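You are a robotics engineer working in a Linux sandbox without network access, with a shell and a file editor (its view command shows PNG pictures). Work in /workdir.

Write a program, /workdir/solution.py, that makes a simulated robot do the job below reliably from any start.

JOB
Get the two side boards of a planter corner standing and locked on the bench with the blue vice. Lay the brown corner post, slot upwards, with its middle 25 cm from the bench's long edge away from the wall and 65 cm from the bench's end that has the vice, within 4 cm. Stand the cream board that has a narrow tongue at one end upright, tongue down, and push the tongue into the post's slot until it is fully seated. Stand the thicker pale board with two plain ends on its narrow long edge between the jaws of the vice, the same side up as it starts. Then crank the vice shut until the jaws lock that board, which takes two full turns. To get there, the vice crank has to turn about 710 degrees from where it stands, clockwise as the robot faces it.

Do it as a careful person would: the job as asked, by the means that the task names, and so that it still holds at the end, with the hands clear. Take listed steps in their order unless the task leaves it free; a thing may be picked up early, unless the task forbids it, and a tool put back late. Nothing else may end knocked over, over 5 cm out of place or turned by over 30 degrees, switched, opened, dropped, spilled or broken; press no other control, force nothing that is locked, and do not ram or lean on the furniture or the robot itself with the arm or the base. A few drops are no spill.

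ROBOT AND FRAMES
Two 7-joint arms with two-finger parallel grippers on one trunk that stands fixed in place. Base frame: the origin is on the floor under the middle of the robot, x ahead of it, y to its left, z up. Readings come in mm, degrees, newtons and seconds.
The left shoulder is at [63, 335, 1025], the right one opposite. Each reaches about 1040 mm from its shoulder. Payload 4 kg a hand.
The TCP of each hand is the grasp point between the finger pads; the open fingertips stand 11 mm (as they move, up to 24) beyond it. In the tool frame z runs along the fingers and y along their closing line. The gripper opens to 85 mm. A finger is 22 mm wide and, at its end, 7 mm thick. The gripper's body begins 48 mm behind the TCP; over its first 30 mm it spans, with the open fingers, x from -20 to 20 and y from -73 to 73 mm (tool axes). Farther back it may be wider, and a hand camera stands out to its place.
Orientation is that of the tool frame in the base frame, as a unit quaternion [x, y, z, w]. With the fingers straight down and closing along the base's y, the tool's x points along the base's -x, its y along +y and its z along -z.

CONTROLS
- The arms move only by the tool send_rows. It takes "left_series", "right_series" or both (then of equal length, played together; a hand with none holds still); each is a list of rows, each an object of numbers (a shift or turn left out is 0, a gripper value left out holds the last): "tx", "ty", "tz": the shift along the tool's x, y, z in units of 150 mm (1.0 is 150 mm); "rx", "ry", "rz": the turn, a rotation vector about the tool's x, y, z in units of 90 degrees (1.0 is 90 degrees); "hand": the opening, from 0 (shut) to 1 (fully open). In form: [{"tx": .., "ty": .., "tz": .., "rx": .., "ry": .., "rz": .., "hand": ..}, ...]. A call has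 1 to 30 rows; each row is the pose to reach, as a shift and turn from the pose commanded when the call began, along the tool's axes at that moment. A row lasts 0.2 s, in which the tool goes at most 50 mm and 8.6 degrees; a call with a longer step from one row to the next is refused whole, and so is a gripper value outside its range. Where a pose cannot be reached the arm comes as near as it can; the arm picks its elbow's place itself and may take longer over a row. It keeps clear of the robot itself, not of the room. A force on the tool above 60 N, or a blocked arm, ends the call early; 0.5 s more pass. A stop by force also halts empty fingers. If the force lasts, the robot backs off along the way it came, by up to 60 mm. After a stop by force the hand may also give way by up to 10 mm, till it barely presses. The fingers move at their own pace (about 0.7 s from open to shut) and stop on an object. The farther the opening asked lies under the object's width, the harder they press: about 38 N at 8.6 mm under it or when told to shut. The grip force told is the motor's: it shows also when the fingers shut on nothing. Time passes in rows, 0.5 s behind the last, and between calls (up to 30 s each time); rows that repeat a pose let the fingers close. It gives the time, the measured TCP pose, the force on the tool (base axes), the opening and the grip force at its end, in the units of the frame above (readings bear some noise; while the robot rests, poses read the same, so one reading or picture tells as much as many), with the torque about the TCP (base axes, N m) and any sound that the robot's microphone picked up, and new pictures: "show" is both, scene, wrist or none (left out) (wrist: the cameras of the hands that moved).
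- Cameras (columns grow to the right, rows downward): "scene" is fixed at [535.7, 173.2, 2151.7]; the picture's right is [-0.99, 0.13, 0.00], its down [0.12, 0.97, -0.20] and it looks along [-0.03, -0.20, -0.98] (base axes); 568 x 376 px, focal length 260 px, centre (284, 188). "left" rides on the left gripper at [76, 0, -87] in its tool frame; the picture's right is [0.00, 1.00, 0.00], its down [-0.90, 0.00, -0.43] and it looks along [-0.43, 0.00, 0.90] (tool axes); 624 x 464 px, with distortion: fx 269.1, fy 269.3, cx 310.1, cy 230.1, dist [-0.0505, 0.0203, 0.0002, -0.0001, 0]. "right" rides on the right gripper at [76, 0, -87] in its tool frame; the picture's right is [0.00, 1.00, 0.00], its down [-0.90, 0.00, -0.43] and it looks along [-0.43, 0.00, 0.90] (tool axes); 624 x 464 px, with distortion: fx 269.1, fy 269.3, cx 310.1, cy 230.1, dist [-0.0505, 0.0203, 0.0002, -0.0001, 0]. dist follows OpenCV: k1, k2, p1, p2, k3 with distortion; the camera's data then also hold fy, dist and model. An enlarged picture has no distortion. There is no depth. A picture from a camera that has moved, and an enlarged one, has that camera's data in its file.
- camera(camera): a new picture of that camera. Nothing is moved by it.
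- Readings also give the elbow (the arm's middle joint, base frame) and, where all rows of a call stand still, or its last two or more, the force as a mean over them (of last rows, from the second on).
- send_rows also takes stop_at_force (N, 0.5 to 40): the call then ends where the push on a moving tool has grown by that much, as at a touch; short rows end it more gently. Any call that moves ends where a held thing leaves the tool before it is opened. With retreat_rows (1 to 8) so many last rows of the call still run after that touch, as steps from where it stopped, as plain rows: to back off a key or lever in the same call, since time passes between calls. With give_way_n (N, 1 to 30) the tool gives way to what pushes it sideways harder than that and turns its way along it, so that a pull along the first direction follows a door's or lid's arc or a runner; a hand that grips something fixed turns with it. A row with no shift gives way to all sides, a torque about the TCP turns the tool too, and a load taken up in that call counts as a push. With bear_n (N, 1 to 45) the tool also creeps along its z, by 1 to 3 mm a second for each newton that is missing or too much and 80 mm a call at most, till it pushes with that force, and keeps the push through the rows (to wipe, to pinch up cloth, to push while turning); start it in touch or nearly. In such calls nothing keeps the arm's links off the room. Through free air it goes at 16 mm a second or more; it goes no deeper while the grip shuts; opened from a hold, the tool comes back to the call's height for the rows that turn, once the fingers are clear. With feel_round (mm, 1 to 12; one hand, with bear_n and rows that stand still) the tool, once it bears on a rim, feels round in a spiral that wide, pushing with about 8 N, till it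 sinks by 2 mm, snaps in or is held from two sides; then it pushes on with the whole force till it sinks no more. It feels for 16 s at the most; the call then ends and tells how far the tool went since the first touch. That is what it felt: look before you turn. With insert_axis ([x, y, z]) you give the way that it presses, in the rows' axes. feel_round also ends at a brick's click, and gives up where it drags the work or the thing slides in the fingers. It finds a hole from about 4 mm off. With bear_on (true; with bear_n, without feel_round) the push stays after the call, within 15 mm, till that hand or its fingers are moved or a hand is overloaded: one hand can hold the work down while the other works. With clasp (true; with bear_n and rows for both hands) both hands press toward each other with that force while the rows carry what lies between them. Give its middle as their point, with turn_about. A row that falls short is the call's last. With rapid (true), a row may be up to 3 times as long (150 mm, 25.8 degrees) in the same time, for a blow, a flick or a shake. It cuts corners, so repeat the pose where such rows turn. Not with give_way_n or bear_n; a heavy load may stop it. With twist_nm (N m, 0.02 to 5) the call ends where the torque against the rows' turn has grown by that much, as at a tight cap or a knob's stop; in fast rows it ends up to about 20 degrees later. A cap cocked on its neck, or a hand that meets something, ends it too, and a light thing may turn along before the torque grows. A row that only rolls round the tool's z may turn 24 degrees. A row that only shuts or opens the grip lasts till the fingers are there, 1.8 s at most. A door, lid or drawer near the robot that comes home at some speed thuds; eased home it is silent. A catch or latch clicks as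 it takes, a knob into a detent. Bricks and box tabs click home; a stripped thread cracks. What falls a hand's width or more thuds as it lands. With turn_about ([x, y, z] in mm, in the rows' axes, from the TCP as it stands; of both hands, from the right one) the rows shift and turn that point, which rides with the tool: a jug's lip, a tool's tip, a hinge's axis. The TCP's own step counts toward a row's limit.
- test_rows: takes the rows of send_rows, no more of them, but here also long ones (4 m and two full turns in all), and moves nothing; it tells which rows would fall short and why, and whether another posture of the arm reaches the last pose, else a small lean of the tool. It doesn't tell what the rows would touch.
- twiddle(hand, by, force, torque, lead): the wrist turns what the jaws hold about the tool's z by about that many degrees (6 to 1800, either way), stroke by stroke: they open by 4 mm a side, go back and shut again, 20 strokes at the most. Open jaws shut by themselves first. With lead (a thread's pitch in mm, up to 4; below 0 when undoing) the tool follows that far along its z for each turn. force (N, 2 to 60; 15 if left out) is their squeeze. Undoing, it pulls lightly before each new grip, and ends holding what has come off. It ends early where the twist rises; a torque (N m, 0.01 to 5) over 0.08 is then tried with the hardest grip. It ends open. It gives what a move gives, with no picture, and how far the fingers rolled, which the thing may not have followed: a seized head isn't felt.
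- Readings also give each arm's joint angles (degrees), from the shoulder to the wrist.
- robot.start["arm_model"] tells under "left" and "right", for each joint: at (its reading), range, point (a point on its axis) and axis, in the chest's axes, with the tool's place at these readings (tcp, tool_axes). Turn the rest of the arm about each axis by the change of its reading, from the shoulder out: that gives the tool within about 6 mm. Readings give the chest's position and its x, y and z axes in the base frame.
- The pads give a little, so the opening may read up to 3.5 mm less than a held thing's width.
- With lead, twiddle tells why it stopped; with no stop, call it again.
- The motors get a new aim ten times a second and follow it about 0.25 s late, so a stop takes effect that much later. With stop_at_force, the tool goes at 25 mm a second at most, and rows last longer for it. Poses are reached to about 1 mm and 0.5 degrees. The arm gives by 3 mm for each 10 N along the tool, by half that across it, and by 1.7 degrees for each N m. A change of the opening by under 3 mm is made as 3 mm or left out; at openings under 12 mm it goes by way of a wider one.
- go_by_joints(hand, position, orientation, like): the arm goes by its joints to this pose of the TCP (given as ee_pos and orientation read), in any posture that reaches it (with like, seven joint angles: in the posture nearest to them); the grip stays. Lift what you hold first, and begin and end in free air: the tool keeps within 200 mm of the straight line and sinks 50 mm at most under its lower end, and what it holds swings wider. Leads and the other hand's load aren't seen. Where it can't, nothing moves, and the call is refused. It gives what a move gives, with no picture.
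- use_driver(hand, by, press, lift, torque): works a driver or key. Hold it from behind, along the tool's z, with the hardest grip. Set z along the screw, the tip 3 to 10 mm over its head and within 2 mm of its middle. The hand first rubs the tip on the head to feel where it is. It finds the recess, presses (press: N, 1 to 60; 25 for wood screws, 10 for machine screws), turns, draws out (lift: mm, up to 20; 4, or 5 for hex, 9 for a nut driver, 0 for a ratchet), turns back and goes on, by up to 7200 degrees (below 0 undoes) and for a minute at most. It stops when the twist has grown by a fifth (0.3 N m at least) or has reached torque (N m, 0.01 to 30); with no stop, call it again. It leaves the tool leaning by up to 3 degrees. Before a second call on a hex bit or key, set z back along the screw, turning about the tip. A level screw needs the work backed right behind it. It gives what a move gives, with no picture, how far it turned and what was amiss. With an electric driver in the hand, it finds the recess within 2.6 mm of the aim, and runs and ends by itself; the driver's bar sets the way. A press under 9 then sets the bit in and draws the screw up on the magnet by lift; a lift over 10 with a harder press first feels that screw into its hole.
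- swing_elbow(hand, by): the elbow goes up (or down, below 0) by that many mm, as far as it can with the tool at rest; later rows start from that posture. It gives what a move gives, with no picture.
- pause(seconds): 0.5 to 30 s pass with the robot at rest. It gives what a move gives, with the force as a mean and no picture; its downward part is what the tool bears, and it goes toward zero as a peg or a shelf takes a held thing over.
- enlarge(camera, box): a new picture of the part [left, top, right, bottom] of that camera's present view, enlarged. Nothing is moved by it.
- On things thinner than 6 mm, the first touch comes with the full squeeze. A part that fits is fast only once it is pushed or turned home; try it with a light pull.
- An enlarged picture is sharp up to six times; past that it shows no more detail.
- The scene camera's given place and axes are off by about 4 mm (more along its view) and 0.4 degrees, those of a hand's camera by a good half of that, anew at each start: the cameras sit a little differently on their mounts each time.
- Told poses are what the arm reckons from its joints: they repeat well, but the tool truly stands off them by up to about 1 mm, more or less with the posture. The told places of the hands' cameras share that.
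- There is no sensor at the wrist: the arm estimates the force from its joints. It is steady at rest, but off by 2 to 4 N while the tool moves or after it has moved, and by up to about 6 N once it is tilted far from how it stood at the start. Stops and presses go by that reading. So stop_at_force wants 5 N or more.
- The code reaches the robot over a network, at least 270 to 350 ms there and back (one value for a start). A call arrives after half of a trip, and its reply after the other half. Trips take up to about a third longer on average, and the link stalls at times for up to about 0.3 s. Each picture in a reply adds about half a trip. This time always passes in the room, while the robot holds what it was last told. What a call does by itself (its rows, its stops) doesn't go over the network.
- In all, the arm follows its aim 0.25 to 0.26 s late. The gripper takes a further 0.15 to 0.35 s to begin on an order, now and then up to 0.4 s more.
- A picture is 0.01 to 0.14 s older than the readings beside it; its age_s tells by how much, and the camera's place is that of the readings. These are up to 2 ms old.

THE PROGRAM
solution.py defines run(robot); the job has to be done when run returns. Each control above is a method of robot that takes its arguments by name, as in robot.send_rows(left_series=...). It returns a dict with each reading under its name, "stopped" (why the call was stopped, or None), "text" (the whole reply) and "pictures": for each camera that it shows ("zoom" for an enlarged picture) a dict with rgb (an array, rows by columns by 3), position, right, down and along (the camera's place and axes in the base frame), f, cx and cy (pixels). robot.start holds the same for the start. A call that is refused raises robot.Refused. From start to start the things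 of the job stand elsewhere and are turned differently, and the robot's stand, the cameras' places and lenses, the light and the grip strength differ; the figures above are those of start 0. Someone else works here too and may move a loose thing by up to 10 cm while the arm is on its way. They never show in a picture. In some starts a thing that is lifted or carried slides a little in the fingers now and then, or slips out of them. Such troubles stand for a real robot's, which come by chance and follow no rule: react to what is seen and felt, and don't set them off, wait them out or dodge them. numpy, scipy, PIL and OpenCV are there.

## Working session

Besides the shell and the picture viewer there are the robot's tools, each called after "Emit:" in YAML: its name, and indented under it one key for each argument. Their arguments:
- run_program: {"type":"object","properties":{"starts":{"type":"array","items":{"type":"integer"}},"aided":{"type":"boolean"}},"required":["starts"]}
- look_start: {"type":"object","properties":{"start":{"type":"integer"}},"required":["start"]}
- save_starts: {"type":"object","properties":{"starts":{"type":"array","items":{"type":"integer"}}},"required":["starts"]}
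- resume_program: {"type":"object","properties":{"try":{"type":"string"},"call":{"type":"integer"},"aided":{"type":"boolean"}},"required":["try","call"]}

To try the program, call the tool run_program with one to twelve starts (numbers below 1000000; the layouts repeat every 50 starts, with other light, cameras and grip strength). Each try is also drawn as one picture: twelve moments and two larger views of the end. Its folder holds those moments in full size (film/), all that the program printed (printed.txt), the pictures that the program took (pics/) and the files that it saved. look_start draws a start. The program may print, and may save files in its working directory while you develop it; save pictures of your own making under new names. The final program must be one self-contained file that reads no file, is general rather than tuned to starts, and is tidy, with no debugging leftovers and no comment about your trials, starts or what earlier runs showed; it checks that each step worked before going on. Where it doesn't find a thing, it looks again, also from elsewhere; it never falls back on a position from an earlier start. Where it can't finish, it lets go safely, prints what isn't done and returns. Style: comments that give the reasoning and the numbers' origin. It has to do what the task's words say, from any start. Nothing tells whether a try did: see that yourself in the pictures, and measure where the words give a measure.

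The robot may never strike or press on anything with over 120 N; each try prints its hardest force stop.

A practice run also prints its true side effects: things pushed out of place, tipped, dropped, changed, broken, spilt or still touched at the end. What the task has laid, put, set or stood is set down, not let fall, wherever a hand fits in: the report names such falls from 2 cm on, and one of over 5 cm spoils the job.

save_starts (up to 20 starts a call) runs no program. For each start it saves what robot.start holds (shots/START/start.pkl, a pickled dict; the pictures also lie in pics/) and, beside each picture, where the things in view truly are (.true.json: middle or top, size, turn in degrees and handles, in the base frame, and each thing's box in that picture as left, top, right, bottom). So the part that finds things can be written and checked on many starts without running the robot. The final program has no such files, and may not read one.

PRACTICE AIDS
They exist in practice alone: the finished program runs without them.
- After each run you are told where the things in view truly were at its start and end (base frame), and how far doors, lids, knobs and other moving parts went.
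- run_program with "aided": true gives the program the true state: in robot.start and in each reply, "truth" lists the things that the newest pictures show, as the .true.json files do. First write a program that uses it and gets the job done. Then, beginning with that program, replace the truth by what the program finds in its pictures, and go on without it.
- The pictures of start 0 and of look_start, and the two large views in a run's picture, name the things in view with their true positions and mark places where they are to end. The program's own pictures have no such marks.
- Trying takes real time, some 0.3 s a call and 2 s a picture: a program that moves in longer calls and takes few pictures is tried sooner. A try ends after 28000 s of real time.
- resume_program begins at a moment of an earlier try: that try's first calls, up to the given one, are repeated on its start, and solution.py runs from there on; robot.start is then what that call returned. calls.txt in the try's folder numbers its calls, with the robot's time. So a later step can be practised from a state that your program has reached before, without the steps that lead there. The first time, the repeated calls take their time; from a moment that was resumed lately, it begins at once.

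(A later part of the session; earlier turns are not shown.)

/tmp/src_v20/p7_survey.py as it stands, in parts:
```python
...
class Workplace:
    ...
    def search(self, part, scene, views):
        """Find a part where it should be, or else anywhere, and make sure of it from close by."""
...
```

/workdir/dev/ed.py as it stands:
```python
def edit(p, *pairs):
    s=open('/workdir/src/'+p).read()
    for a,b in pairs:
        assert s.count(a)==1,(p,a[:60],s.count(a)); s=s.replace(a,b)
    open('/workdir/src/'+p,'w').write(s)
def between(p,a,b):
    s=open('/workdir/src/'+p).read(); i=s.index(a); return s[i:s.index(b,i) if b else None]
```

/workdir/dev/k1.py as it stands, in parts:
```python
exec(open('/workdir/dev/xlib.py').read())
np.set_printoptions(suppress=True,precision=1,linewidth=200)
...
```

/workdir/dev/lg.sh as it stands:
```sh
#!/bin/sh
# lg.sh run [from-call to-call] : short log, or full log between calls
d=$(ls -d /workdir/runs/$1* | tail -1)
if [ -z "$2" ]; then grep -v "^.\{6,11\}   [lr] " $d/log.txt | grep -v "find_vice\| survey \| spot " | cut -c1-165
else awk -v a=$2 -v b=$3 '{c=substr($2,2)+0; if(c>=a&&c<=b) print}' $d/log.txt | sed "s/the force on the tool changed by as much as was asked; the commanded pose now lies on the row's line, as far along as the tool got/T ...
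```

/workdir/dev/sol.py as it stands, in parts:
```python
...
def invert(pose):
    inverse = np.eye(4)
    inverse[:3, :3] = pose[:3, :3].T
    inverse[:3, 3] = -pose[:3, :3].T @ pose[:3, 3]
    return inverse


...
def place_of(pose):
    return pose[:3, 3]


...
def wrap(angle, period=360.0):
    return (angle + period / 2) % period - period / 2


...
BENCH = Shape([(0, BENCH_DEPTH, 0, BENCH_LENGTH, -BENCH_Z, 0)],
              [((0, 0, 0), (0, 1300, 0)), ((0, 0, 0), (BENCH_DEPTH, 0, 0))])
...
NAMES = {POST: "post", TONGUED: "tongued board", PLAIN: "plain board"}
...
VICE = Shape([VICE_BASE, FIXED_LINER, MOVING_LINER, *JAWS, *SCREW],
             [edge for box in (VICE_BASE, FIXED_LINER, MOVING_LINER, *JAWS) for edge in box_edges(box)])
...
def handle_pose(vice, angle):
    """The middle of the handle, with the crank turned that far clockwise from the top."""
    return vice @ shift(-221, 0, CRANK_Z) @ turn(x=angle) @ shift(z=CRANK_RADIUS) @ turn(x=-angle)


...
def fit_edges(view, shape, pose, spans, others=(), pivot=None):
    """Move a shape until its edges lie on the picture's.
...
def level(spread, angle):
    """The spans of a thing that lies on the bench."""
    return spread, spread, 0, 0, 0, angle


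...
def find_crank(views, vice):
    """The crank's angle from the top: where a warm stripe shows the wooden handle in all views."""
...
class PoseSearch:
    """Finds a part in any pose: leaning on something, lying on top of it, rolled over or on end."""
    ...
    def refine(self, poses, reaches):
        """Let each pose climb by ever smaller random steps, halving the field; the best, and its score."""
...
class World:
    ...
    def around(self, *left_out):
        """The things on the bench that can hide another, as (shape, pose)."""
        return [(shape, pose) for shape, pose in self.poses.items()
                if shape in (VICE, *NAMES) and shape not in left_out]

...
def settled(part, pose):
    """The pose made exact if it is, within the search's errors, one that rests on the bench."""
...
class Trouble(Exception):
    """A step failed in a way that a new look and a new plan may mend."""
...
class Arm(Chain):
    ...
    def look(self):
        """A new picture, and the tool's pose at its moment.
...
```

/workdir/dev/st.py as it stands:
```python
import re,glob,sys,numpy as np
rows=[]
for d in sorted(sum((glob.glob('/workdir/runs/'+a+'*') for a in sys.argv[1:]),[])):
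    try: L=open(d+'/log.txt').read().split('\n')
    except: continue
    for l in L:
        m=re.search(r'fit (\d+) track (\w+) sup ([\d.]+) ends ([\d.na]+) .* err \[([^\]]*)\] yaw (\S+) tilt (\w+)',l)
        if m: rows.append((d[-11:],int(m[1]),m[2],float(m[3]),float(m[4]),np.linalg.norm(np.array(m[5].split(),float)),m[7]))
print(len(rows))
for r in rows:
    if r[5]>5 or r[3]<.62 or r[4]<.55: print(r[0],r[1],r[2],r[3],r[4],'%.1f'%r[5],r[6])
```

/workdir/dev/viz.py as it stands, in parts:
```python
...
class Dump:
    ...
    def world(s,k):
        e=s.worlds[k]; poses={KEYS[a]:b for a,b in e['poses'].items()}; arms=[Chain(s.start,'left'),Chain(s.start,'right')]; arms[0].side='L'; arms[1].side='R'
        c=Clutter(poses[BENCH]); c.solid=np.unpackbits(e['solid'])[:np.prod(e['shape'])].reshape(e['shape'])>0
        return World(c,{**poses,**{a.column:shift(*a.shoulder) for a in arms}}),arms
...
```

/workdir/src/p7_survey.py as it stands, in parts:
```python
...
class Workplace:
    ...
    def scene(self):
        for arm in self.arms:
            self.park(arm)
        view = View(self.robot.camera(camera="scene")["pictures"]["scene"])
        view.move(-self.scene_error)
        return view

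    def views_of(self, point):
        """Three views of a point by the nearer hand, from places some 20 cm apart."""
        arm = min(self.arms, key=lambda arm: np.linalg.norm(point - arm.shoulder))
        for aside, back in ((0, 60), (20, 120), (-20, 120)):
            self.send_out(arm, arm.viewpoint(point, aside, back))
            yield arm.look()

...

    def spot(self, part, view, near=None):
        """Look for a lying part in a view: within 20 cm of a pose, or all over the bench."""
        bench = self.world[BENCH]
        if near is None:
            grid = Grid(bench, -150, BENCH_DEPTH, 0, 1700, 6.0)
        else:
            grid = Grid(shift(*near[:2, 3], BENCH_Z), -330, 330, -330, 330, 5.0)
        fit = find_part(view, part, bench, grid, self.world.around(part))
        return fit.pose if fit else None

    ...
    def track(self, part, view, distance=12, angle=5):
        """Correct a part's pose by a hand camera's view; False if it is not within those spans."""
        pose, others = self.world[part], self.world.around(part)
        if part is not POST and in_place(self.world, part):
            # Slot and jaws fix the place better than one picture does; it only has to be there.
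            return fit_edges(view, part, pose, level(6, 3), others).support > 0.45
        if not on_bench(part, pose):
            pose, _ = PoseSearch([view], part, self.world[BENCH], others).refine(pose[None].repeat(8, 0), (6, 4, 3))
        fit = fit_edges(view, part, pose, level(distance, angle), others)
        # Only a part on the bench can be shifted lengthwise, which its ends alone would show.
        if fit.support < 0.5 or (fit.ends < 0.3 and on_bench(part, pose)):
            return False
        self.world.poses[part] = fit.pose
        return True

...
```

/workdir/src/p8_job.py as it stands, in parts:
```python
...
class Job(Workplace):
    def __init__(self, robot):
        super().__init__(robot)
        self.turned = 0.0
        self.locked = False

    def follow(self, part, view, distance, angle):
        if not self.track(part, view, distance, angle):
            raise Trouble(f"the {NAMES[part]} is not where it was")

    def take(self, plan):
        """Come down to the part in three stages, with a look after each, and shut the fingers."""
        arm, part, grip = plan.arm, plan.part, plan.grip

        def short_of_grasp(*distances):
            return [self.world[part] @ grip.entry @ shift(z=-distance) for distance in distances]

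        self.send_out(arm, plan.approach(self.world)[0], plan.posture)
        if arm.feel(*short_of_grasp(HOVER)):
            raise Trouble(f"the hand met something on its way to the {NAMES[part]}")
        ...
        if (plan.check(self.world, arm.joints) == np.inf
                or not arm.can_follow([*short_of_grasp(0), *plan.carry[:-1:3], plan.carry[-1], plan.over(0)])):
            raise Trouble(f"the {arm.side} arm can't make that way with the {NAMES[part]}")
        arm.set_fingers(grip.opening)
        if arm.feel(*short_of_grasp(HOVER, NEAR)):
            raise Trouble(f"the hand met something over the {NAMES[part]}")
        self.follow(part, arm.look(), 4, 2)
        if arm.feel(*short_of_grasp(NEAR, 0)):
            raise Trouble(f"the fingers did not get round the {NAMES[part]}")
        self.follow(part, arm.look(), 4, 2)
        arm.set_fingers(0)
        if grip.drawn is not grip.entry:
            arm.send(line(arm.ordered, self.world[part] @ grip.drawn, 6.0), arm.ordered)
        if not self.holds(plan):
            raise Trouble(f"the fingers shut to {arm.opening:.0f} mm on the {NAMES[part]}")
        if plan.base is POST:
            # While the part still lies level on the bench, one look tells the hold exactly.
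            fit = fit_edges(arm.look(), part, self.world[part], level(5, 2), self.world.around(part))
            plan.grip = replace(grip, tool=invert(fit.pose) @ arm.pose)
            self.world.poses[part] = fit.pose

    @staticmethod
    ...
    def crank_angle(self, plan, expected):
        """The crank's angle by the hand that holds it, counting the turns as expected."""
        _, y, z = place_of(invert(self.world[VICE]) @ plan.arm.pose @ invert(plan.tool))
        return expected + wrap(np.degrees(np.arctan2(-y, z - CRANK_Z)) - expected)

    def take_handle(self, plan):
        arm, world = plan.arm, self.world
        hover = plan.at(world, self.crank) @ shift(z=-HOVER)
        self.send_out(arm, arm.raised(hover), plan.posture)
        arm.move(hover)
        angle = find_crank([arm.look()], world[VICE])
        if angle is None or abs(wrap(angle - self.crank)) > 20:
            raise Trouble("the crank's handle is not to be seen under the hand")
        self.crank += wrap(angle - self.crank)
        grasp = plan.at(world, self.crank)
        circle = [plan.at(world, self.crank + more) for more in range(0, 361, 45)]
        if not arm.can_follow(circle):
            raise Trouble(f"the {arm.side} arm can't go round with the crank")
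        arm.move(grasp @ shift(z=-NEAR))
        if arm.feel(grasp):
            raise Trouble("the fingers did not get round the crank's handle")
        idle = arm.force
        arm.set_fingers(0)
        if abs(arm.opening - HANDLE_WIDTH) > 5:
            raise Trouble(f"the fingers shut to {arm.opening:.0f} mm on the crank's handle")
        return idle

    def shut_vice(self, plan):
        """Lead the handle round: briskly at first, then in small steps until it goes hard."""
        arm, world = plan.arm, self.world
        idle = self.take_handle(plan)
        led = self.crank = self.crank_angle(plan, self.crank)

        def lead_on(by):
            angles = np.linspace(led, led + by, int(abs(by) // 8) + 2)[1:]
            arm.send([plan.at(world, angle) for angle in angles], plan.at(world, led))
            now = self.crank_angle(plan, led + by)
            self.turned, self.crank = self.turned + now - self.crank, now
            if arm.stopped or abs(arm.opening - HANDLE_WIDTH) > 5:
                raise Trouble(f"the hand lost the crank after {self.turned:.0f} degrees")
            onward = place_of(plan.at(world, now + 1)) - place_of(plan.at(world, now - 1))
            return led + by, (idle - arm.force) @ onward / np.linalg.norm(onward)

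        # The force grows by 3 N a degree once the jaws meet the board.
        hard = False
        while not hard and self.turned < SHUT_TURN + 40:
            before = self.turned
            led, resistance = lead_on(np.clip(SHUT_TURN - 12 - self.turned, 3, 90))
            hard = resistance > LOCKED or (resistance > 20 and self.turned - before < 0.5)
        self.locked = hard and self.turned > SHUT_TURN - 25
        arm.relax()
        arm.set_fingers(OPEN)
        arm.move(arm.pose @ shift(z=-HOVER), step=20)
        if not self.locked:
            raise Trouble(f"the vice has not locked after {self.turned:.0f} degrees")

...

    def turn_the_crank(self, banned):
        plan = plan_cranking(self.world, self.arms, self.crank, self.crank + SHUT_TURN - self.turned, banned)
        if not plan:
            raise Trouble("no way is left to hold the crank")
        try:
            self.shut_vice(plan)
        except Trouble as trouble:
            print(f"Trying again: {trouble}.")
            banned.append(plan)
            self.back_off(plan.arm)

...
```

```bash
cd /workdir/dev; cat > /tmp/e.py <<'EOF'
import sys; sys.path.insert(0,'/workdir/dev')
from ed import *
edit('p8_job.py',
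('''        self.turned = 0.0
        self.locked = False
''','''        self.first_crank = None     # the crank's angle when it was first gripped
        self.locked = False

    @property
    def turned(self):
        return 0.0 if self.first_crank is None else self.crank - self.first_crank
'''),
('in three stages, with a look after each, and shut','in two stages, with a look before each, and shut'),
('''            raise Trouble(f"the fingers did not get round the {NAMES[part]}")
        self.follow(part, arm.look(), 4, 2)
''','''            raise Trouble(f"the fingers did not get round the {NAMES[part]}")
'''),
('''            fit = fit_edges(arm.look(), part, self.world[part], level(5, 2), self.world.around(part))
            plan.grip = replace(grip, tool=invert(fit.pose) @ arm.pose)
            self.world.poses[part] = fit.pose
''','''            self.follow(part, arm.look(), 5, 2)
            plan.grip = replace(grip, tool=invert(self.world[part]) @ arm.pose)
'''),
('''        if angle is None or abs(wrap(angle - self.crank)) > 20:
            raise Trouble("the crank's handle is not to be seen under the hand")
        self.crank += wrap(angle - self.crank)
''','''        if angle is None:
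            raise Trouble("the crank's handle is not to be seen under the hand")
        error = wrap(angle - self.crank)
        self.crank += error
        if abs(error) > 20:
            raise Trouble("the crank stands at another angle than the hand was sent to")
'''),
('''        led = self.crank = self.crank_angle(plan, self.crank)

''','''        led = self.crank = self.crank_angle(plan, self.crank)
        if self.first_crank is None:
            self.first_crank = self.crank

'''),
('''            now = self.crank_angle(plan, led + by)
            self.turned, self.crank = self.turned + now - self.crank, now
''','''            now = self.crank = self.crank_angle(plan, led + by)
'''),
('''    def turn_the_crank(self, banned):
''','''    def turn_the_crank(self, banned):
        if self.crank is None:
            self.look_for_crank()
'''),
)
edit('p7_survey.py',
('''            pose, _ = PoseSearch([view], part, self.world[BENCH], others).refine(pose[None].repeat(8, 0), (6, 4, 3))
''','''            search = PoseSearch([view], part, self.world[BENCH], others)
            pose = settled(part, search.refine(pose[None].repeat(8, 0), (6, 4, 3))[0])
'''),
('''    def spot(self, part, view, near=None):
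''','''    def look_for_crank(self):
        """For a handle that the survey's pictures did not show: look from right over it."""
        vice = self.world[VICE]
        self.crank = find_crank([self.scene(), *self.views_of(place_of(handle_pose(vice, 0)))], vice)
        if self.crank is None:
            raise Trouble("the crank's handle is nowhere to be seen")

    def spot(self, part, view, near=None):
'''),
)
EOF
python3 /tmp/e.py; cd /workdir; sh dev/mk.sh; awk 'length>120{print FILENAME": "FNR": "length}' src/*.py; awk 'length>110' src/*.py | wc -l;  awk 'length>100' src/*.py | wc -l; python3 dev/st.py 025 | head -20; grep -h "take tongued" runs/02[2-5]*/log.txt | awk '{print $8,$10}' | sort | head -8
```

```text
14
72
186
025_start23 12 post 0.64 0.48 1.7 0
025_start23 13 post 0.46 0.91 3.4 0
025_start23 18 post 0.75 0.48 1.2 0
025_start23 19 post 0.78 0.48 0.6 0
025_start23 21 post 0.79 0.47 0.7 0
025_start23 25 tongued 0.63 0.42 1.6 0
025_start23 29 tongued 0.07 0.06 69.5 0
025_start23 47 tongued 0.7 0.48 0.4 90
025_start23 52 plain 0.57 0.82 0.5 0
025_start25 7 post 0.17 0.11 70.1 0
025_start26 7 post 0.18 0.07 96.2 0
025_start27 13 post 0.47 0.47 2.7 0
025_start28 7 plain 0.83 0.5 2.2 0
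025_start28 14 plain 0.37 0.17 83.9 0
025_start29 8 plain 0.55 0.82 2.6 0
025_start29 9 plain 0.72 0.47 1.9 0
025_start29 27 plain 0.64 0.51 2.3 0
0.75 0.67
0.75 0.80
0.76 0.74
0.77 0.71
0.77 0.73
0.79 0.84
0.80 0.79
0.80 0.81
```

Emit:
run_program:
  starts: [33,34,35,36,37,39,0,1]
  aided: true

```text
start 33: the program ran to its end; ended at 544 s after 181 calls; force stops 0; side effects: none; picture: runs/026_start33/film.png
truly, at the start (base frame, mm): mortised post middle [653.0, -23.0, 882.0], turned -172.0 degrees; joinery bench top top [880.0, 500.0, 850.0], turned -90.0 degrees; tenoned rail middle [650.0, 545.0, 865.0], turned 66.0 degrees; mortise top [653.0, -23.0, 875.0], turned -172.0 degrees; door rail middle [800.0, 226.0, 885.0], turned -40.0 degrees; vice jaws top [636.0, -280.0, 900.0], turned -90.0 degrees; vice crank middle [449.0, -280.0, 974.0], turned to 0.0 degrees (shut 0.0, open 1800.0); vice jaw middle [586.0, -280.0, 930.0], slid to 0.0 (shut 0.0, open 50.0)
truly, at the end (base frame, mm): mortised post middle [752.0, 149.0, 882.0], turned -165.0 degrees; joinery bench top top [880.0, 500.0, 850.0], turned -90.0 degrees; tenoned rail middle [752.0, 149.0, 976.0], turned -178.0 degrees; door rail middle [646.0, -277.0, 935.0], turned -90.0 degrees; vice jaws top [636.0, -280.0, 900.0], turned -90.0 degrees; vice crank middle [449.0, -275.0, 974.0], turned to 714.3 degrees (shut 0.0, open 1800.0)
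truly, parts that move: vice crank turns from 0 (shut) to 1800 (open) degrees: 0 at the start, 0 to 714.3 on the way, 714.3 at the end; vice jaw slides from 0 (shut) to 50 (open) mm: 0 at the start, 0 to 19.8 on the way, 19.8 at the end; wax warmer switch turns from 0 (shut) to 90 (open) degrees: 0 at the start, 0 to 0 on the way, 0 at the end; radio volume knob turns from 0 (shut) to 270 (open) degrees: 0 at the start, 0 to 0 on the way, 0 at the end; radio tuning knob turns from 0 (shut) to 270 (open) degrees: 0 at the start, 0 to 0 on the way, 0 at the end
Trying again: the plain board is not where it was.
Trying again: the left hand was stopped (stopped in row 10 (left hand): the held thing left the tool; the commanded pose is now the measured one).
Trying again: the left hand was stopped (stopped in row 8 (left hand): the held thing left the tool; the commanded pose is now the measured one).
The job is done.
plbL2.2 t-30 x5 h0 | plbL1.3 t15 x-3 h0 | pobL1.5 t15 x0 h0 | pobL1.5 t15 x0 h0 | toSL1.0 t35 x-15 h137 | plVL6.2 t45 x-8 h90 | crank left 0.6 [0.42, -0.31, -0.85] sim 543 s, 181 calls, 41 pics

start 34: the program ran to its end; ended at 480 s after 158 calls; force stops 0; side effects: none; picture: runs/026_start34/film.png
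truly, at the start (base frame, mm): mortised post middle [521.0, 183.0, 882.0], turned 86.0 degrees; joinery bench top top [830.0, 500.0, 850.0], turned -90.0 degrees; tenoned rail middle [594.0, 724.0, 865.0], turned -41.0 degrees; mortise top [521.0, 183.0, 875.0], turned 86.0 degrees; door rail middle [928.0, -82.0, 885.0], turned -13.0 degrees; vice jaws top [586.0, -280.0, 900.0], turned -90.0 degrees; vice crank middle [399.0, -280.0, 974.0], turned to 0.0 degrees (shut 0.0, open 1800.0); vice jaw middle [536.0, -280.0, 930.0], slid to 0.0 (shut 0.0, open 50.0)
truly, at the end (base frame, mm): mortised post middle [708.0, 153.0, 882.0], turned 119.0 degrees; joinery bench top top [830.0, 500.0, 850.0], turned -90.0 degrees; tenoned rail middle [707.0, 153.0, 976.0], turned -39.0 degrees; door rail middle [596.0, -279.0, 935.0], turned 90.0 degrees; vice crank middle [399.0, -275.0, 974.0], turned to 713.9 degrees (shut 0.0, open 1800.0)
truly, parts that move: vice crank turns from 0 (shut) to 1800 (open) degrees: 0 at the start, 0 to 713.9 on the way, 713.9 at the end; vice jaw slides from 0 (shut) to 50 (open) mm: 0 at the start, 0 to 19.8 on the way, 19.8 at the end; wax warmer switch turns from 0 (shut) to 90 (open) degrees: 0 at the start, 0 to 0 on the way, 0 at the end; radio volume knob turns from 0 (shut) to 270 (open) degrees: 0 at the start, 0 to 0 on the way, 0 at the end; radio tuning knob turns from 0 (shut) to 270 (open) degrees: 0 at the start, 0 to 0 on the way, 0 at the end
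Trying again: the plain board is not where it was.
The job is done.
pobL1.3 t-15 x0 h0 | toSL0.9 t35 x-15 h142 | plVR3.0 t-45 x8 h60 | plbL5.8 t60 x-75 drag h0 | plVR1.6 t30 x-5 h60 | crank left 0.6 [0.42, -0.31, -0.85] sim 480 s, 158 calls, 33 pics

start 35: the program ran to its end; ended at 371 s after 129 calls; force stops 0; side effects: none; picture: runs/026_start35/film.png
truly, at the start (base frame, mm): mortised post middle [579.0, 57.0, 882.0], turned 90.0 degrees; joinery bench top top [830.0, 550.0, 850.0], turned -90.0 degrees; tenoned rail middle [626.0, 519.0, 865.0], turned -85.0 degrees; mortise top [579.0, 57.0, 875.0], turned 90.0 degrees; door rail middle [777.0, 61.0, 885.0], turned 77.0 degrees; vice jaws top [586.0, -230.0, 900.0], turned -90.0 degrees; vice crank middle [399.0, -230.0, 974.0], turned to 0.0 degrees (shut 0.0, open 1800.0); vice jaw middle [536.0, -230.0, 930.0], slid to 0.0 (shut 0.0, open 50.0)
truly, at the end (base frame, mm): mortised post middle [706.0, 198.0, 882.0], turned 75.0 degrees; joinery bench top top [830.0, 550.0, 850.0], turned -90.0 degrees; tenoned rail middle [705.0, 198.0, 976.0], turned -12.0 degrees; door rail middle [596.0, -232.0, 935.0], turned 90.0 degrees; vice crank middle [399.0, -225.0, 974.0], turned to 714.0 degrees (shut 0.0, open 1800.0)
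truly, parts that move: vice crank turns from 0 (shut) to 1800 (open) degrees: 0 at the start, 0 to 714 on the way, 714 at the end; vice jaw slides from 0 (shut) to 50 (open) mm: 0 at the start, 0 to 19.8 on the way, 19.8 at the end; wax warmer switch turns from 0 (shut) to 90 (open) degrees: 0 at the start, 0 to 0 on the way, 0 at the end; radio tuning knob turns from 0 (shut) to 270 (open) degrees: 0 at the start, 0 to 0 on the way, 0 at the end; radio volume knob turns from 0 (shut) to 270 (open) degrees: 0 at the start, 0 to 0 on the way, 0 at the end
Trying again: the post is not where it was.
The job is done.
pobL4.6 t0 x0 h0 | pobL5.2 t0 x0 h0 | toSL3.2 t25 x-14 h135 | plVR4.1 t45 x-8 h109 | crank left 0.5 [0.42, -0.0, -0.91] sim 370 s, 129 calls, 28 pics

start 36: the program ran to its end; ended at 729 s after 248 calls; force stops 0; side effects: vice rail tipped; picture: runs/026_start36/film.png
truly, at the start (base frame, mm): mortised post middle [495.0, 8.0, 882.0], turned 88.0 degrees; joinery bench top top [830.0, 500.0, 850.0], turned -90.0 degrees; tenoned rail middle [689.0, 459.0, 865.0], turned -141.0 degrees; mortise top [495.0, 8.0, 875.0], turned 88.0 degrees; door rail middle [778.0, 187.0, 885.0], turned -15.0 degrees; vice jaws top [586.0, -280.0, 900.0], turned -90.0 degrees; vice crank middle [399.0, -280.0, 974.0], turned to 0.0 degrees (shut 0.0, open 1800.0); vice jaw middle [536.0, -280.0, 930.0], slid to 0.0 (shut 0.0, open 50.0)
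truly, at the end (base frame, mm): mortised post middle [701.0, 153.0, 882.0], turned 45.0 degrees; joinery bench top top [830.0, 500.0, 850.0], turned -90.0 degrees; tenoned rail middle [702.0, 153.0, 976.0], turned 154.0 degrees; mortise top [701.0, 153.0, 875.0], turned 45.0 degrees; door rail middle [756.0, -155.0, 873.0], turned 1.0 degrees; vice jaws top [586.0, -280.0, 900.0], turned -90.0 degrees; vice crank middle [399.0, -280.0, 974.0], turned to 0.0 degrees (shut 0.0, open 1800.0); vice jaw middle [536.0, -280.0, 930.0], slid to 0.0 (shut 0.0, open 50.0)
truly, parts that move: vice crank turns from 0 (shut) to 1800 (open) degrees: 0 at the start, 0 to 0 on the way, 0 at the end; vice jaw slides from 0 (shut) to 50 (open) mm: 0 at the start, 0 to 0 on the way, 0 at the end; wax warmer switch turns from 0 (shut) to 90 (open) degrees: 0 at the start, 0 to 0 on the way, 0 at the end; radio volume knob turns from 0 (shut) to 270 (open) degrees: 0 at the start, 0 to 0 on the way, 0 at the end; radio tuning knob turns from 0 (shut) to 270 (open) degrees: 0 at the start, 0 to 0 on the way, 0 at the end
Trying again: the plain board is not where it was.
Trying again: the left hand was stopped (it fell short).
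Trying again: the left hand was stopped (stopped in row 7 (left hand): the held thing left the tool; the commanded pose is now the measured one).
Trying again: the left hand was stopped (stopped in row 9 (left hand): the held thing left the tool; the commanded pose is now the measured one).
Trying again: the right hand was stopped (stopped in row 2 (right hand): the held thing left the tool; the commanded pose is now the measured one).
Giving up: no way is left to stand the plain board in the vice.
Not done: stand the plain board in the vice, lock the vice.
plbL1.8 t-30 x5 h0 | plbL2.3 t-30 x5 h0 | pobL4.5 t15 x0 h0 | pobL4.5 t15 x0 h0 | pobL4.4 t15 x0 h0 | tobL1.3 t0 x0 h0 | tobL1.0 t0 x0 h0 | toSL1.5 t35 x-15 h142 | plVR1.6 t-30 x5 h60 | - | - sim 729 s, 248 calls, 55 pics

start 37: the program ran to its end; ended at 549 s after 193 calls; force stops 0; side effects: none; picture: runs/026_start37/film.png
truly, at the start (base frame, mm): mortised post middle [678.0, 32.0, 882.0], turned -98.0 degrees; joinery bench top top [880.0, 500.0, 850.0], turned -90.0 degrees; tenoned rail middle [758.0, 406.0, 865.0], turned 102.0 degrees; mortise top [678.0, 32.0, 875.0], turned -98.0 degrees; door rail middle [880.0, 157.0, 885.0], turned 57.0 degrees; vice jaws top [636.0, -280.0, 900.0], turned -90.0 degrees; vice crank middle [449.0, -280.0, 974.0], turned to 0.0 degrees (shut 0.0, open 1800.0); vice jaw middle [586.0, -280.0, 930.0], slid to 0.0 (shut 0.0, open 50.0)
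truly, at the end (base frame, mm): mortised post middle [755.0, 155.0, 882.0], turned -45.0 degrees; joinery bench top top [880.0, 500.0, 850.0], turned -90.0 degrees; tenoned rail middle [755.0, 155.0, 976.0], turned 44.0 degrees; mortise top [755.0, 155.0, 875.0], turned -45.0 degrees; door rail middle [646.0, -279.0, 935.0], turned 90.0 degrees; vice jaws top [636.0, -280.0, 900.0], turned -90.0 degrees; vice crank middle [449.0, -275.0, 974.0], turned to 714.2 degrees (shut 0.0, open 1800.0)
truly, parts that move: vice crank turns from 0 (shut) to 1800 (open) degrees: 0 at the start, 0 to 714.2 on the way, 714.2 at the end; vice jaw slides from 0 (shut) to 50 (open) mm: 0 at the start, 0 to 19.8 on the way, 19.8 at the end; radio tuning knob turns from 0 (shut) to 270 (open) degrees: 0 at the start, 0 to 0 on the way, 0 at the end; radio volume knob turns from 0 (shut) to 270 (open) degrees: 0 at the start, 0 to 0 on the way, 0 at the end; wax warmer switch turns from 0 (shut) to 90 (open) degrees: 0 at the start, 0 to 0 on the way, 0 at the end
Trying again: the left hand was stopped (stopped in row 10 (left hand): the held thing left the tool; the commanded pose is now the measured one).
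The job is done.
plbR5.6 t45 x-73 drag h0 | pobL5.0 t-30 x1 h0 | tobL4.9 t0 x0 l6 h0 | tobL1.2 t15 x-2 h0 | toSL1.4 t35 x-15 h141 | plVR1.8 t45 x-8 h60 | crank left 0.6 [0.42, -0.31, -0.85] sim 548 s, 193 calls, 37 pics

start 39: the program ran to its end; ended at 978 s after 296 calls; force stops 0; side effects: none; picture: runs/026_start39/film.png
truly, at the start (base frame, mm): mortised post middle [261.0, 558.0, 882.0], turned 120.0 degrees; joinery bench top top [198.0, 905.0, 850.0], turned -45.0 degrees; tenoned rail middle [-21.0, 746.0, 865.0], turned -167.0 degrees; mortise top [261.0, 558.0, 875.0], turned 120.0 degrees; door rail middle [472.0, 675.0, 885.0], turned 176.0 degrees; vice jaws top [577.0, 181.0, 900.0], turned -45.0 degrees; vice crank middle [445.0, 49.0, 974.0], turned to 0.0 degrees (shut 0.0, open 1800.0); vice jaw middle [542.0, 146.0, 930.0], slid to 0.0 (shut 0.0, open 50.0)
truly, at the end (base frame, mm): mortised post middle [361.0, 570.0, 882.0], turned 150.0 degrees; joinery bench top top [198.0, 905.0, 850.0], turned -45.0 degrees; tenoned rail middle [361.0, 570.0, 976.0], turned -121.0 degrees; mortise top [361.0, 570.0, 875.0], turned 150.0 degrees; door rail middle [583.0, 189.0, 935.0], turned 135.0 degrees; vice crank middle [441.0, 52.0, 974.0], turned to 714.1 degrees (shut 0.0, open 1800.0)
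truly, parts that move: vice crank turns from 0 (shut) to 1800 (open) degrees: 0 at the start, 0 to 714.1 on the way, 714.1 at the end; vice jaw slides from 0 (shut) to 50 (open) mm: 0 at the start, 0 to 19.8 on the way, 19.8 at the end; wax warmer switch turns from 0 (shut) to 90 (open) degrees: 0 at the start, 0 to 0 on the way, 0 at the end; radio volume knob turns from 0 (shut) to 270 (open) degrees: 0 at the start, 0 to 0 on the way, 0 at the end; radio tuning knob turns from 0 (shut) to 270 (open) degrees: 0 at the start, 0 to 0 on the way, 0 at the end
Trying again: the post is not where it was.
Trying again: the left hand was stopped (stopped in row 9 (left hand): the held thing left the tool; the commanded pose is now the measured one).
Trying again: the left arm can't make that way with the tongued board.
Trying again: the left arm can't make that way with the tongued board.
Trying again: the left hand was stopped (stopped in row 8 (left hand): the held thing left the tool; the commanded pose is now the measured one).
Trying again: the left hand was stopped (stopped in row 5 (left hand): the held thing left the tool; the commanded pose is now the measured one).
The job is done.
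pobL4.6 t0 x0 h0 | pobL5.3 t0 x0 h0 | pobL4.6 t0 x0 h0 | tobL0.8 t0 x0 h0 | toSL3.0 t45 x-16 h142 | tobL0.5 t0 x0 h0 | toSL3.1 t45 x-51 h174 | tobL1.4 t0 x0 h0 | tobL0.8 t0 x0 h0 | toSL2.2 t45 x-16 h144 | toSL2.1 t45 x-16 h144 | plVL2.8 t-15 x3 h90 | crank left 0.5 [0.42, -0.0, -0.91] sim 978 s, 296 calls, 73 pics

start 0: the program ran to its end; ended at 469 s after 171 calls; force stops 0; side effects: none; picture: runs/026_start0/film.png
truly, at the start (base frame, mm): mortised post middle [518.0, 122.0, 882.0], turned -98.0 degrees; joinery bench top top [830.0, 500.0, 850.0], turned -90.0 degrees; tenoned rail middle [686.0, 471.0, 865.0], turned 115.0 degrees; mortise top [518.0, 122.0, 875.0], turned -98.0 degrees; door rail middle [768.0, -23.0, 885.0], turned -133.0 degrees; vice jaws top [586.0, -280.0, 900.0], turned -90.0 degrees; vice crank middle [399.0, -280.0, 974.0], turned to 0.0 degrees (shut 0.0, open 1800.0); vice jaw middle [536.0, -280.0, 930.0], slid to 0.0 (shut 0.0, open 50.0)
truly, at the end (base frame, mm): mortised post middle [707.0, 149.0, 882.0], turned -136.0 degrees; joinery bench top top [830.0, 500.0, 850.0], turned -90.0 degrees; tenoned rail middle [707.0, 149.0, 976.0], turned 66.0 degrees; door rail middle [596.0, -282.0, 935.0], turned -90.0 degrees; vice crank middle [399.0, -275.0, 974.0], turned to 714.2 degrees (shut 0.0, open 1800.0)
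truly, parts that move: vice crank turns from 0 (shut) to 1800 (open) degrees: 0 at the start, 0 to 714.2 on the way, 714.2 at the end; vice jaw slides from 0 (shut) to 50 (open) mm: 0 at the start, 0 to 19.8 on the way, 19.8 at the end; wax warmer switch turns from 0 (shut) to 90 (open) degrees: 0 at the start, 0 to 0 on the way, 0 at the end; radio volume knob turns from 0 (shut) to 270 (open) degrees: 0 at the start, 0 to 0 on the way, 0 at the end; radio tuning knob turns from 0 (shut) to 270 (open) degrees: 0 at the start, 0 to 0 on the way, 0 at the end
Trying again: the left hand was stopped (stopped in row 3 (left hand): the held thing left the tool; the commanded pose is now the measured one).
The job is done.
pobL4.5 t15 x0 h0 | tobL0.9 t0 x0 h0 | toSL0.9 t35 x-15 h139 | toSL1.0 t45 x-16 h141 | plVR1.4 t30 x-5 h60 | crank left 0.6 [0.42, -0.31, -0.85] sim 468 s, 171 calls, 34 pics

start 1: the program ran to its end; ended at 568 s after 188 calls; force stops 1, the hardest at 60 N; side effects: none; picture: runs/026_start1/film.png
truly, at the start (base frame, mm): mortised post middle [395.0, 494.0, 882.0], turned 164.0 degrees; joinery bench top top [198.0, 976.0, 850.0], turned -45.0 degrees; tenoned rail middle [101.0, 598.0, 865.0], turned -53.0 degrees; mortise top [395.0, 494.0, 875.0], turned 164.0 degrees; door rail middle [515.0, 857.0, 885.0], turned -64.0 degrees; vice jaws top [577.0, 252.0, 900.0], turned -45.0 degrees; vice crank middle [445.0, 120.0, 974.0], turned to 0.0 degrees (shut 0.0, open 1800.0); vice jaw middle [542.0, 216.0, 930.0], slid to 0.0 (shut 0.0, open 50.0)
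truly, at the end (base frame, mm): mortised post middle [357.0, 642.0, 882.0], turned -165.0 degrees; joinery bench top top [198.0, 976.0, 850.0], turned -45.0 degrees; tenoned rail middle [357.0, 641.0, 976.0], turned 64.0 degrees; mortise top [357.0, 642.0, 875.0], turned -165.0 degrees; door rail middle [582.0, 260.0, 935.0], turned 135.0 degrees; vice crank middle [441.0, 123.0, 974.0], turned to 714.4 degrees (shut 0.0, open 1800.0)
truly, parts that move: vice crank turns from 0 (shut) to 1800 (open) degrees: 0 at the start, 0 to 714.4 on the way, 714.4 at the end; vice jaw slides from 0 (shut) to 50 (open) mm: 0 at the start, 0 to 19.8 on the way, 19.8 at the end; radio volume knob turns from 0 (shut) to 270 (open) degrees: 0 at the start, 0 to 0 on the way, 0 at the end; radio tuning knob turns from 0 (shut) to 270 (open) degrees: 0 at the start, 0 to 0 on the way, 0 at the end; wax warmer switch turns from 0 (shut) to 90 (open) degrees: 0 at the start, 0 to 0 on the way, 0 at the end
Trying again: the post is not where it was.
Trying again: the hand lost the crank after 168 degrees.
Trying again: the crank's handle is not to be seen under the hand.
Trying again: the hand lost the crank after 710 degrees.
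The job is done.
plbL2.4 t30 x-70 drag h0 | pobL1.3 t0 x0 h0 | pobL1.3 t0 x0 h0 | toSL1.0 t35 x-15 h136 | plVL1.7 t0 x0 h30 | crank left 0.5 [0.42, -0.0, -0.91] | crank left 0.6 [0.64, -0.0, -0.77] | crank left 0.8 [0.82, -0.0, -0.57] | crank left 0.6 [0.42, -0.31, -0.85] sim 568 s, 188 calls, 38 pics
```

```bash
cd /workdir/dev; sh lg.sh 026_start36 | tail -40; sh lg.sh 026_start1 | tail -22
```

```text
  216 c70 fit 17 track post sup 0.96 ends 0.95 by [-0.  -0.1  0. ] [0. 0. 0.] err [ 0.4 -0.1  0.5] yaw -0.3 tilt 0/0.0
  233 c77 ## Trying again: the left hand was stopped (it fell short).
  267 c93 fit 19 track post sup 0.95 ends 0.91 by [ 0.3 -0.7 -0. ] [ 0.  0. -0.] err [ 0.5 -1.9  0.5] yaw -0.0 tilt 0/0.0
  267 c93 PLAN pobL4.5 t15 x0 h0 8s
  307 c98 fit 22 track post sup 0.89 ends 0.90 by [0.4 0.7 0. ] [ 0.   0.  -0.2] err [-0.2 -1.5  0.5] yaw -0.2 tilt 0/0.0
  313 c102 fit 23 track post sup 0.82 ends 0.95 by [-0. -0. -0.] [ 0.   0.  -0.2] err [-0.2 -1.5  0.5] yaw -0.3 tilt 0/0.0
  323 c106 ## Trying again: the left hand was stopped (stopped in row 7 (left hand): the held thing left the tool; the commanded pose is now the measured one).
  356 c122 fit 25 track post sup 0.94 ends 0.86 by [-0.1  0.2 -0. ] [-0.   0.   0.2] err [ 0.6 -1.5  0.5] yaw -0.3 tilt 0/0.0
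  356 c122 PLAN pobL4.4 t15 x0 h0 5s
  390 c127 fit 28 track post sup 0.97 ends 0.95 by [1.7 0.4 0. ] [ 0. -0. -0.] err [0.8 0.2 0.5] yaw -0.3 tilt 0/0.0
  395 c131 fit 29 track post sup 0.93 ends 0.95 by [ 0.2 -0.   0. ] [ 0. -0. -0.] err [0.8 0.4 0.5] yaw -0.3 tilt 0/0.0
  413 c140 fit 30 track post sup 0.94 ends 0.95 by [-0.8 -1.6  0. ] [0.  0.  0.1] err [ 0.6 -0.5  0.5] yaw 0.2 tilt 0/0.0
  423 c144 PLAN tobL1.3 t0 x0 h0 2s
  446 c149 fit 32 track tongued sup 0.81 ends 0.88 by [ 1.1 -1.4  0. ] [ 0.  0. -0.] err [-1.2 -0.2  0. ] yaw 0.0 tilt 0/0.0
  452 c153 fit 33 track tongued sup 0.80 ends 0.79 by [-0.3 -0.   0. ] [ 0.  0. -0.] err [-1.  0.  0.] yaw 0.0 tilt 0/0.0
  462 c157 ## Trying again: the left hand was stopped (stopped in row 9 (left hand): the held thing left the tool; the commanded pose is now the measured one).
  492 c172 fit 35 track tongued sup 0.95 ends 0.91 by [-0.1 -0.5 -0. ] [-0.   0.  -0.3] err [ 0.4 -1.   0. ] yaw 0.2 tilt 0/0.0
  492 c172 PLAN tobL1.0 t0 x0 h0 1s
  532 c177 fit 38 track tongued sup 0.80 ends 0.80 by [-0.1 -1.4 -0. ] [ 0.  -0.   0.2] err [-0.9 -0.5  0. ] yaw 0.4 tilt 0/0.0
  538 c181 fit 39 track tongued sup 0.79 ends 0.78 by [-0.2  0.1  0. ] [-0.  0. -0.] err [-0.8 -0.4  0. ] yaw 0.4 tilt 0/0.0
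  557 c190 fit 40 track tongued sup 0.77 ends 0.80 by [ 0.  -0.8  0. ] [0.  0.  0.2] err [ 0.1 -0.8  0. ] yaw 0.4 tilt 0/0.0
  567 c194 PLAN toSL1.5 t35 x-15 h142 1s
  587 c199 fit 42 track tongued sup 0.80 ends 0.85 by [ 0.2 -0.2  0. ] [ 0.   0.  -0.1] err [ 0.2 -1.   0. ] yaw 0.3 tilt 0/0.0
  592 c203 fit 43 track tongued sup 0.81 ends 0.90 by [-0.1 -0.1  0. ] [ 0.  0. -0.] err [ 0. -1.  0.] yaw 0.3 tilt 0/0.0
  599 c206 fit 44 track tongued sup 0.88 ends 0.90 by [ 0.6 -0.2  0. ] [ 0.   0.  -0.1] err [ 0.4 -1.4  0. ] yaw 0.1 tilt 0/0.0
  607 c209 fit 45 see_held tongued sup 0.77 ends 0.81 by [ 3.7  0.  -1.9] [-0.  -0.8  0. ] err [ 1.2 -1.4  0. ] yaw 71.9 tilt 90/89.5
  611 c212 fit 46 see_held tongued sup 0.81 ends 0.83 by [-0.1  0.   0.2] [ 0.  -0.2  0. ] err [ 0.8 -0.6 -0.7] yaw 8.4 tilt 90/89.8
  611 c212 fit 46 see_slot slot sup 0.96 ends 0.94 by [-0.7  1.3  0. ] [0.  0.  0.1] err [-0.8 -0.   0.5] yaw 0.4 tilt 0/0.0
  612 c214 fit 47 see_held tongued sup 0.79 ends 0.84 by [ 0.  0. -0.] [-0.  0. -0.] err [ 0.6 -1.1 -0.1] yaw 8.4 tilt 90/89.8
  612 c214 fit 47 see_slot slot sup 0.96 ends 0.89 by [-0.1 -0.6  0. ] [0. 0. 0.] err [-0.5 -0.5  0.5] yaw 0.4 tilt 0/0.0
  626 c220 fit 48 track tongued sup 0.72 ends 0.35 by [ 0.   0.1 -0.4] [-0.  0.  0.] err [-0.2 -0.8  0. ] yaw -18.6 tilt 90/90.0
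  638 c224 PLAN plVR1.6 t-30 x5 h60 0s
  657 c228 fit 50 track plain sup 0.76 ends 0.86 by [ 2.6 -2.5  0. ] [ 0.   0.  -0.1] err [-1.6  1.   0. ] yaw 0.2 tilt 0/0.0
  662 c232 fit 51 track plain sup 0.73 ends 0.81 by [-0.   0.6  0. ] [0.  0.  0.1] err [-1.5  0.4  0. ] yaw 0.3 tilt 0/0.0
  670 c235 ## Trying again: the right hand was stopped (stopped in row 2 (right hand): the held thing left the tool; the commanded pose is now the measured one).
  697 c246 fit 53 track plain sup 0.95 ends 0.92 by [-0.3 -0.   0.5] [-0.  -0.1 -0. ] err [-3.1  1.6 -0.5] yaw 1.1 tilt 89/90.0
  697 c246 PLAN - 53s
  697 c246 PLAN - 54s
  697 c246 ## Giving up: no way is left to stand the plain board in the vice.
  729 c248 ## Not done: stand the plain board in the vice, lock the vice.
  213 c59 fit 17 track post sup 0.82 ends 0.95 by [ 0.2  0.2 -0. ] [ 0.  -0.   0.2] err [-0.9 -0.2  0.5] yaw 0.2 tilt 0/0.0
  231 c68 fit 18 track post sup 0.98 ends 0.97 by [-0.2 -0.   0. ] [ 0.   0.  -0.3] err [-0.1 -0.5  0.5] yaw -0.3 tilt 0/0.0
  243 c71 PLAN toSL1.0 t35 x-15 h136 2s
  267 c75 fit 20 track tongued sup 0.80 ends 0.84 by [1.1 1.5 0. ] [0.  0.  0.7] err [ 0.1 -0.4  0. ] yaw 0.3 tilt 0/0.0
  273 c79 fit 21 track tongued sup 0.75 ends 0.68 by [-0.9  0.4  0. ] [ 0.  0. -0.] err [-0.1  0.5  0. ] yaw 0.2 tilt 0/0.0
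  279 c82 fit 22 track tongued sup 0.89 ends 0.85 by [0.1 0.1 0. ] [0.  0.  0.1] err [-1.   0.6  0. ] yaw 0.4 tilt 0/0.0
  286 c85 fit 23 see_held tongued sup 0.83 ends 0.83 by [ 0.9  0.  -0.9] [ 0.  0. -0.] err [-1.2  0.7  0.4] yaw 33.0 tilt 90/89.7
  289 c88 fit 24 see_held tongued sup 0.84 ends 0.83 by [-0.6 -0.  -0.5] [ 0.  -0.9  0. ] err [-0.9  1.9  0.3] yaw 60.9 tilt 90/89.3
  289 c88 fit 24 see_slot slot sup 0.97 ends 0.89 by [-0.5 -1.2  0. ] [ 0.   0.  -0.1] err [0.1 0.7 0.5] yaw -0.4 tilt 0/0.0
  302 c94 fit 25 track tongued sup 0.66 ends 0.35 by [ 0.  -0.4 -0.4] [-0.2  0.   0. ] err [-1.4  2.   0. ] yaw 40.8 tilt 90/90.0
  314 c97 PLAN plVL1.7 t0 x0 h30 2s
  332 c101 fit 27 track plain sup 0.77 ends 0.63 by [-1.3 -0.   0. ] [ 0.   0.  -0.1] err [-0.2 -0.5  0. ] yaw -0.0 tilt 0/0.0
  338 c105 fit 28 track plain sup 0.79 ends 0.76 by [ 0.8 -0.3  0. ] [ 0.  0. -0.] err [-0.   0.4  0. ] yaw -0.1 tilt 0/0.0
  364 c115 fit 29 track plain sup 0.71 ends 0.77 by [-2.5  0.4  0. ] [0.  0.  0.3] err [-1.6  0.4  0. ] yaw 0.1 tilt 0/0.0
  373 c118 PLAN crank left 0.5 [0.42, -0.0, -0.91] 2s
  403 c127 ## Trying again: the hand lost the crank after 168 degrees.
  420 c133 PLAN crank left 0.6 [0.64, -0.0, -0.77] 2s
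  435 c136 ## Trying again: the crank's handle is not to be seen under the hand.
  450 c141 PLAN crank left 0.8 [0.82, -0.0, -0.57] 2s
  506 c165 ## Trying again: the hand lost the crank after 710 degrees.
  523 c171 PLAN crank left 0.6 [0.42, -0.31, -0.85] 2s
  568 c188 ## The job is done.
```

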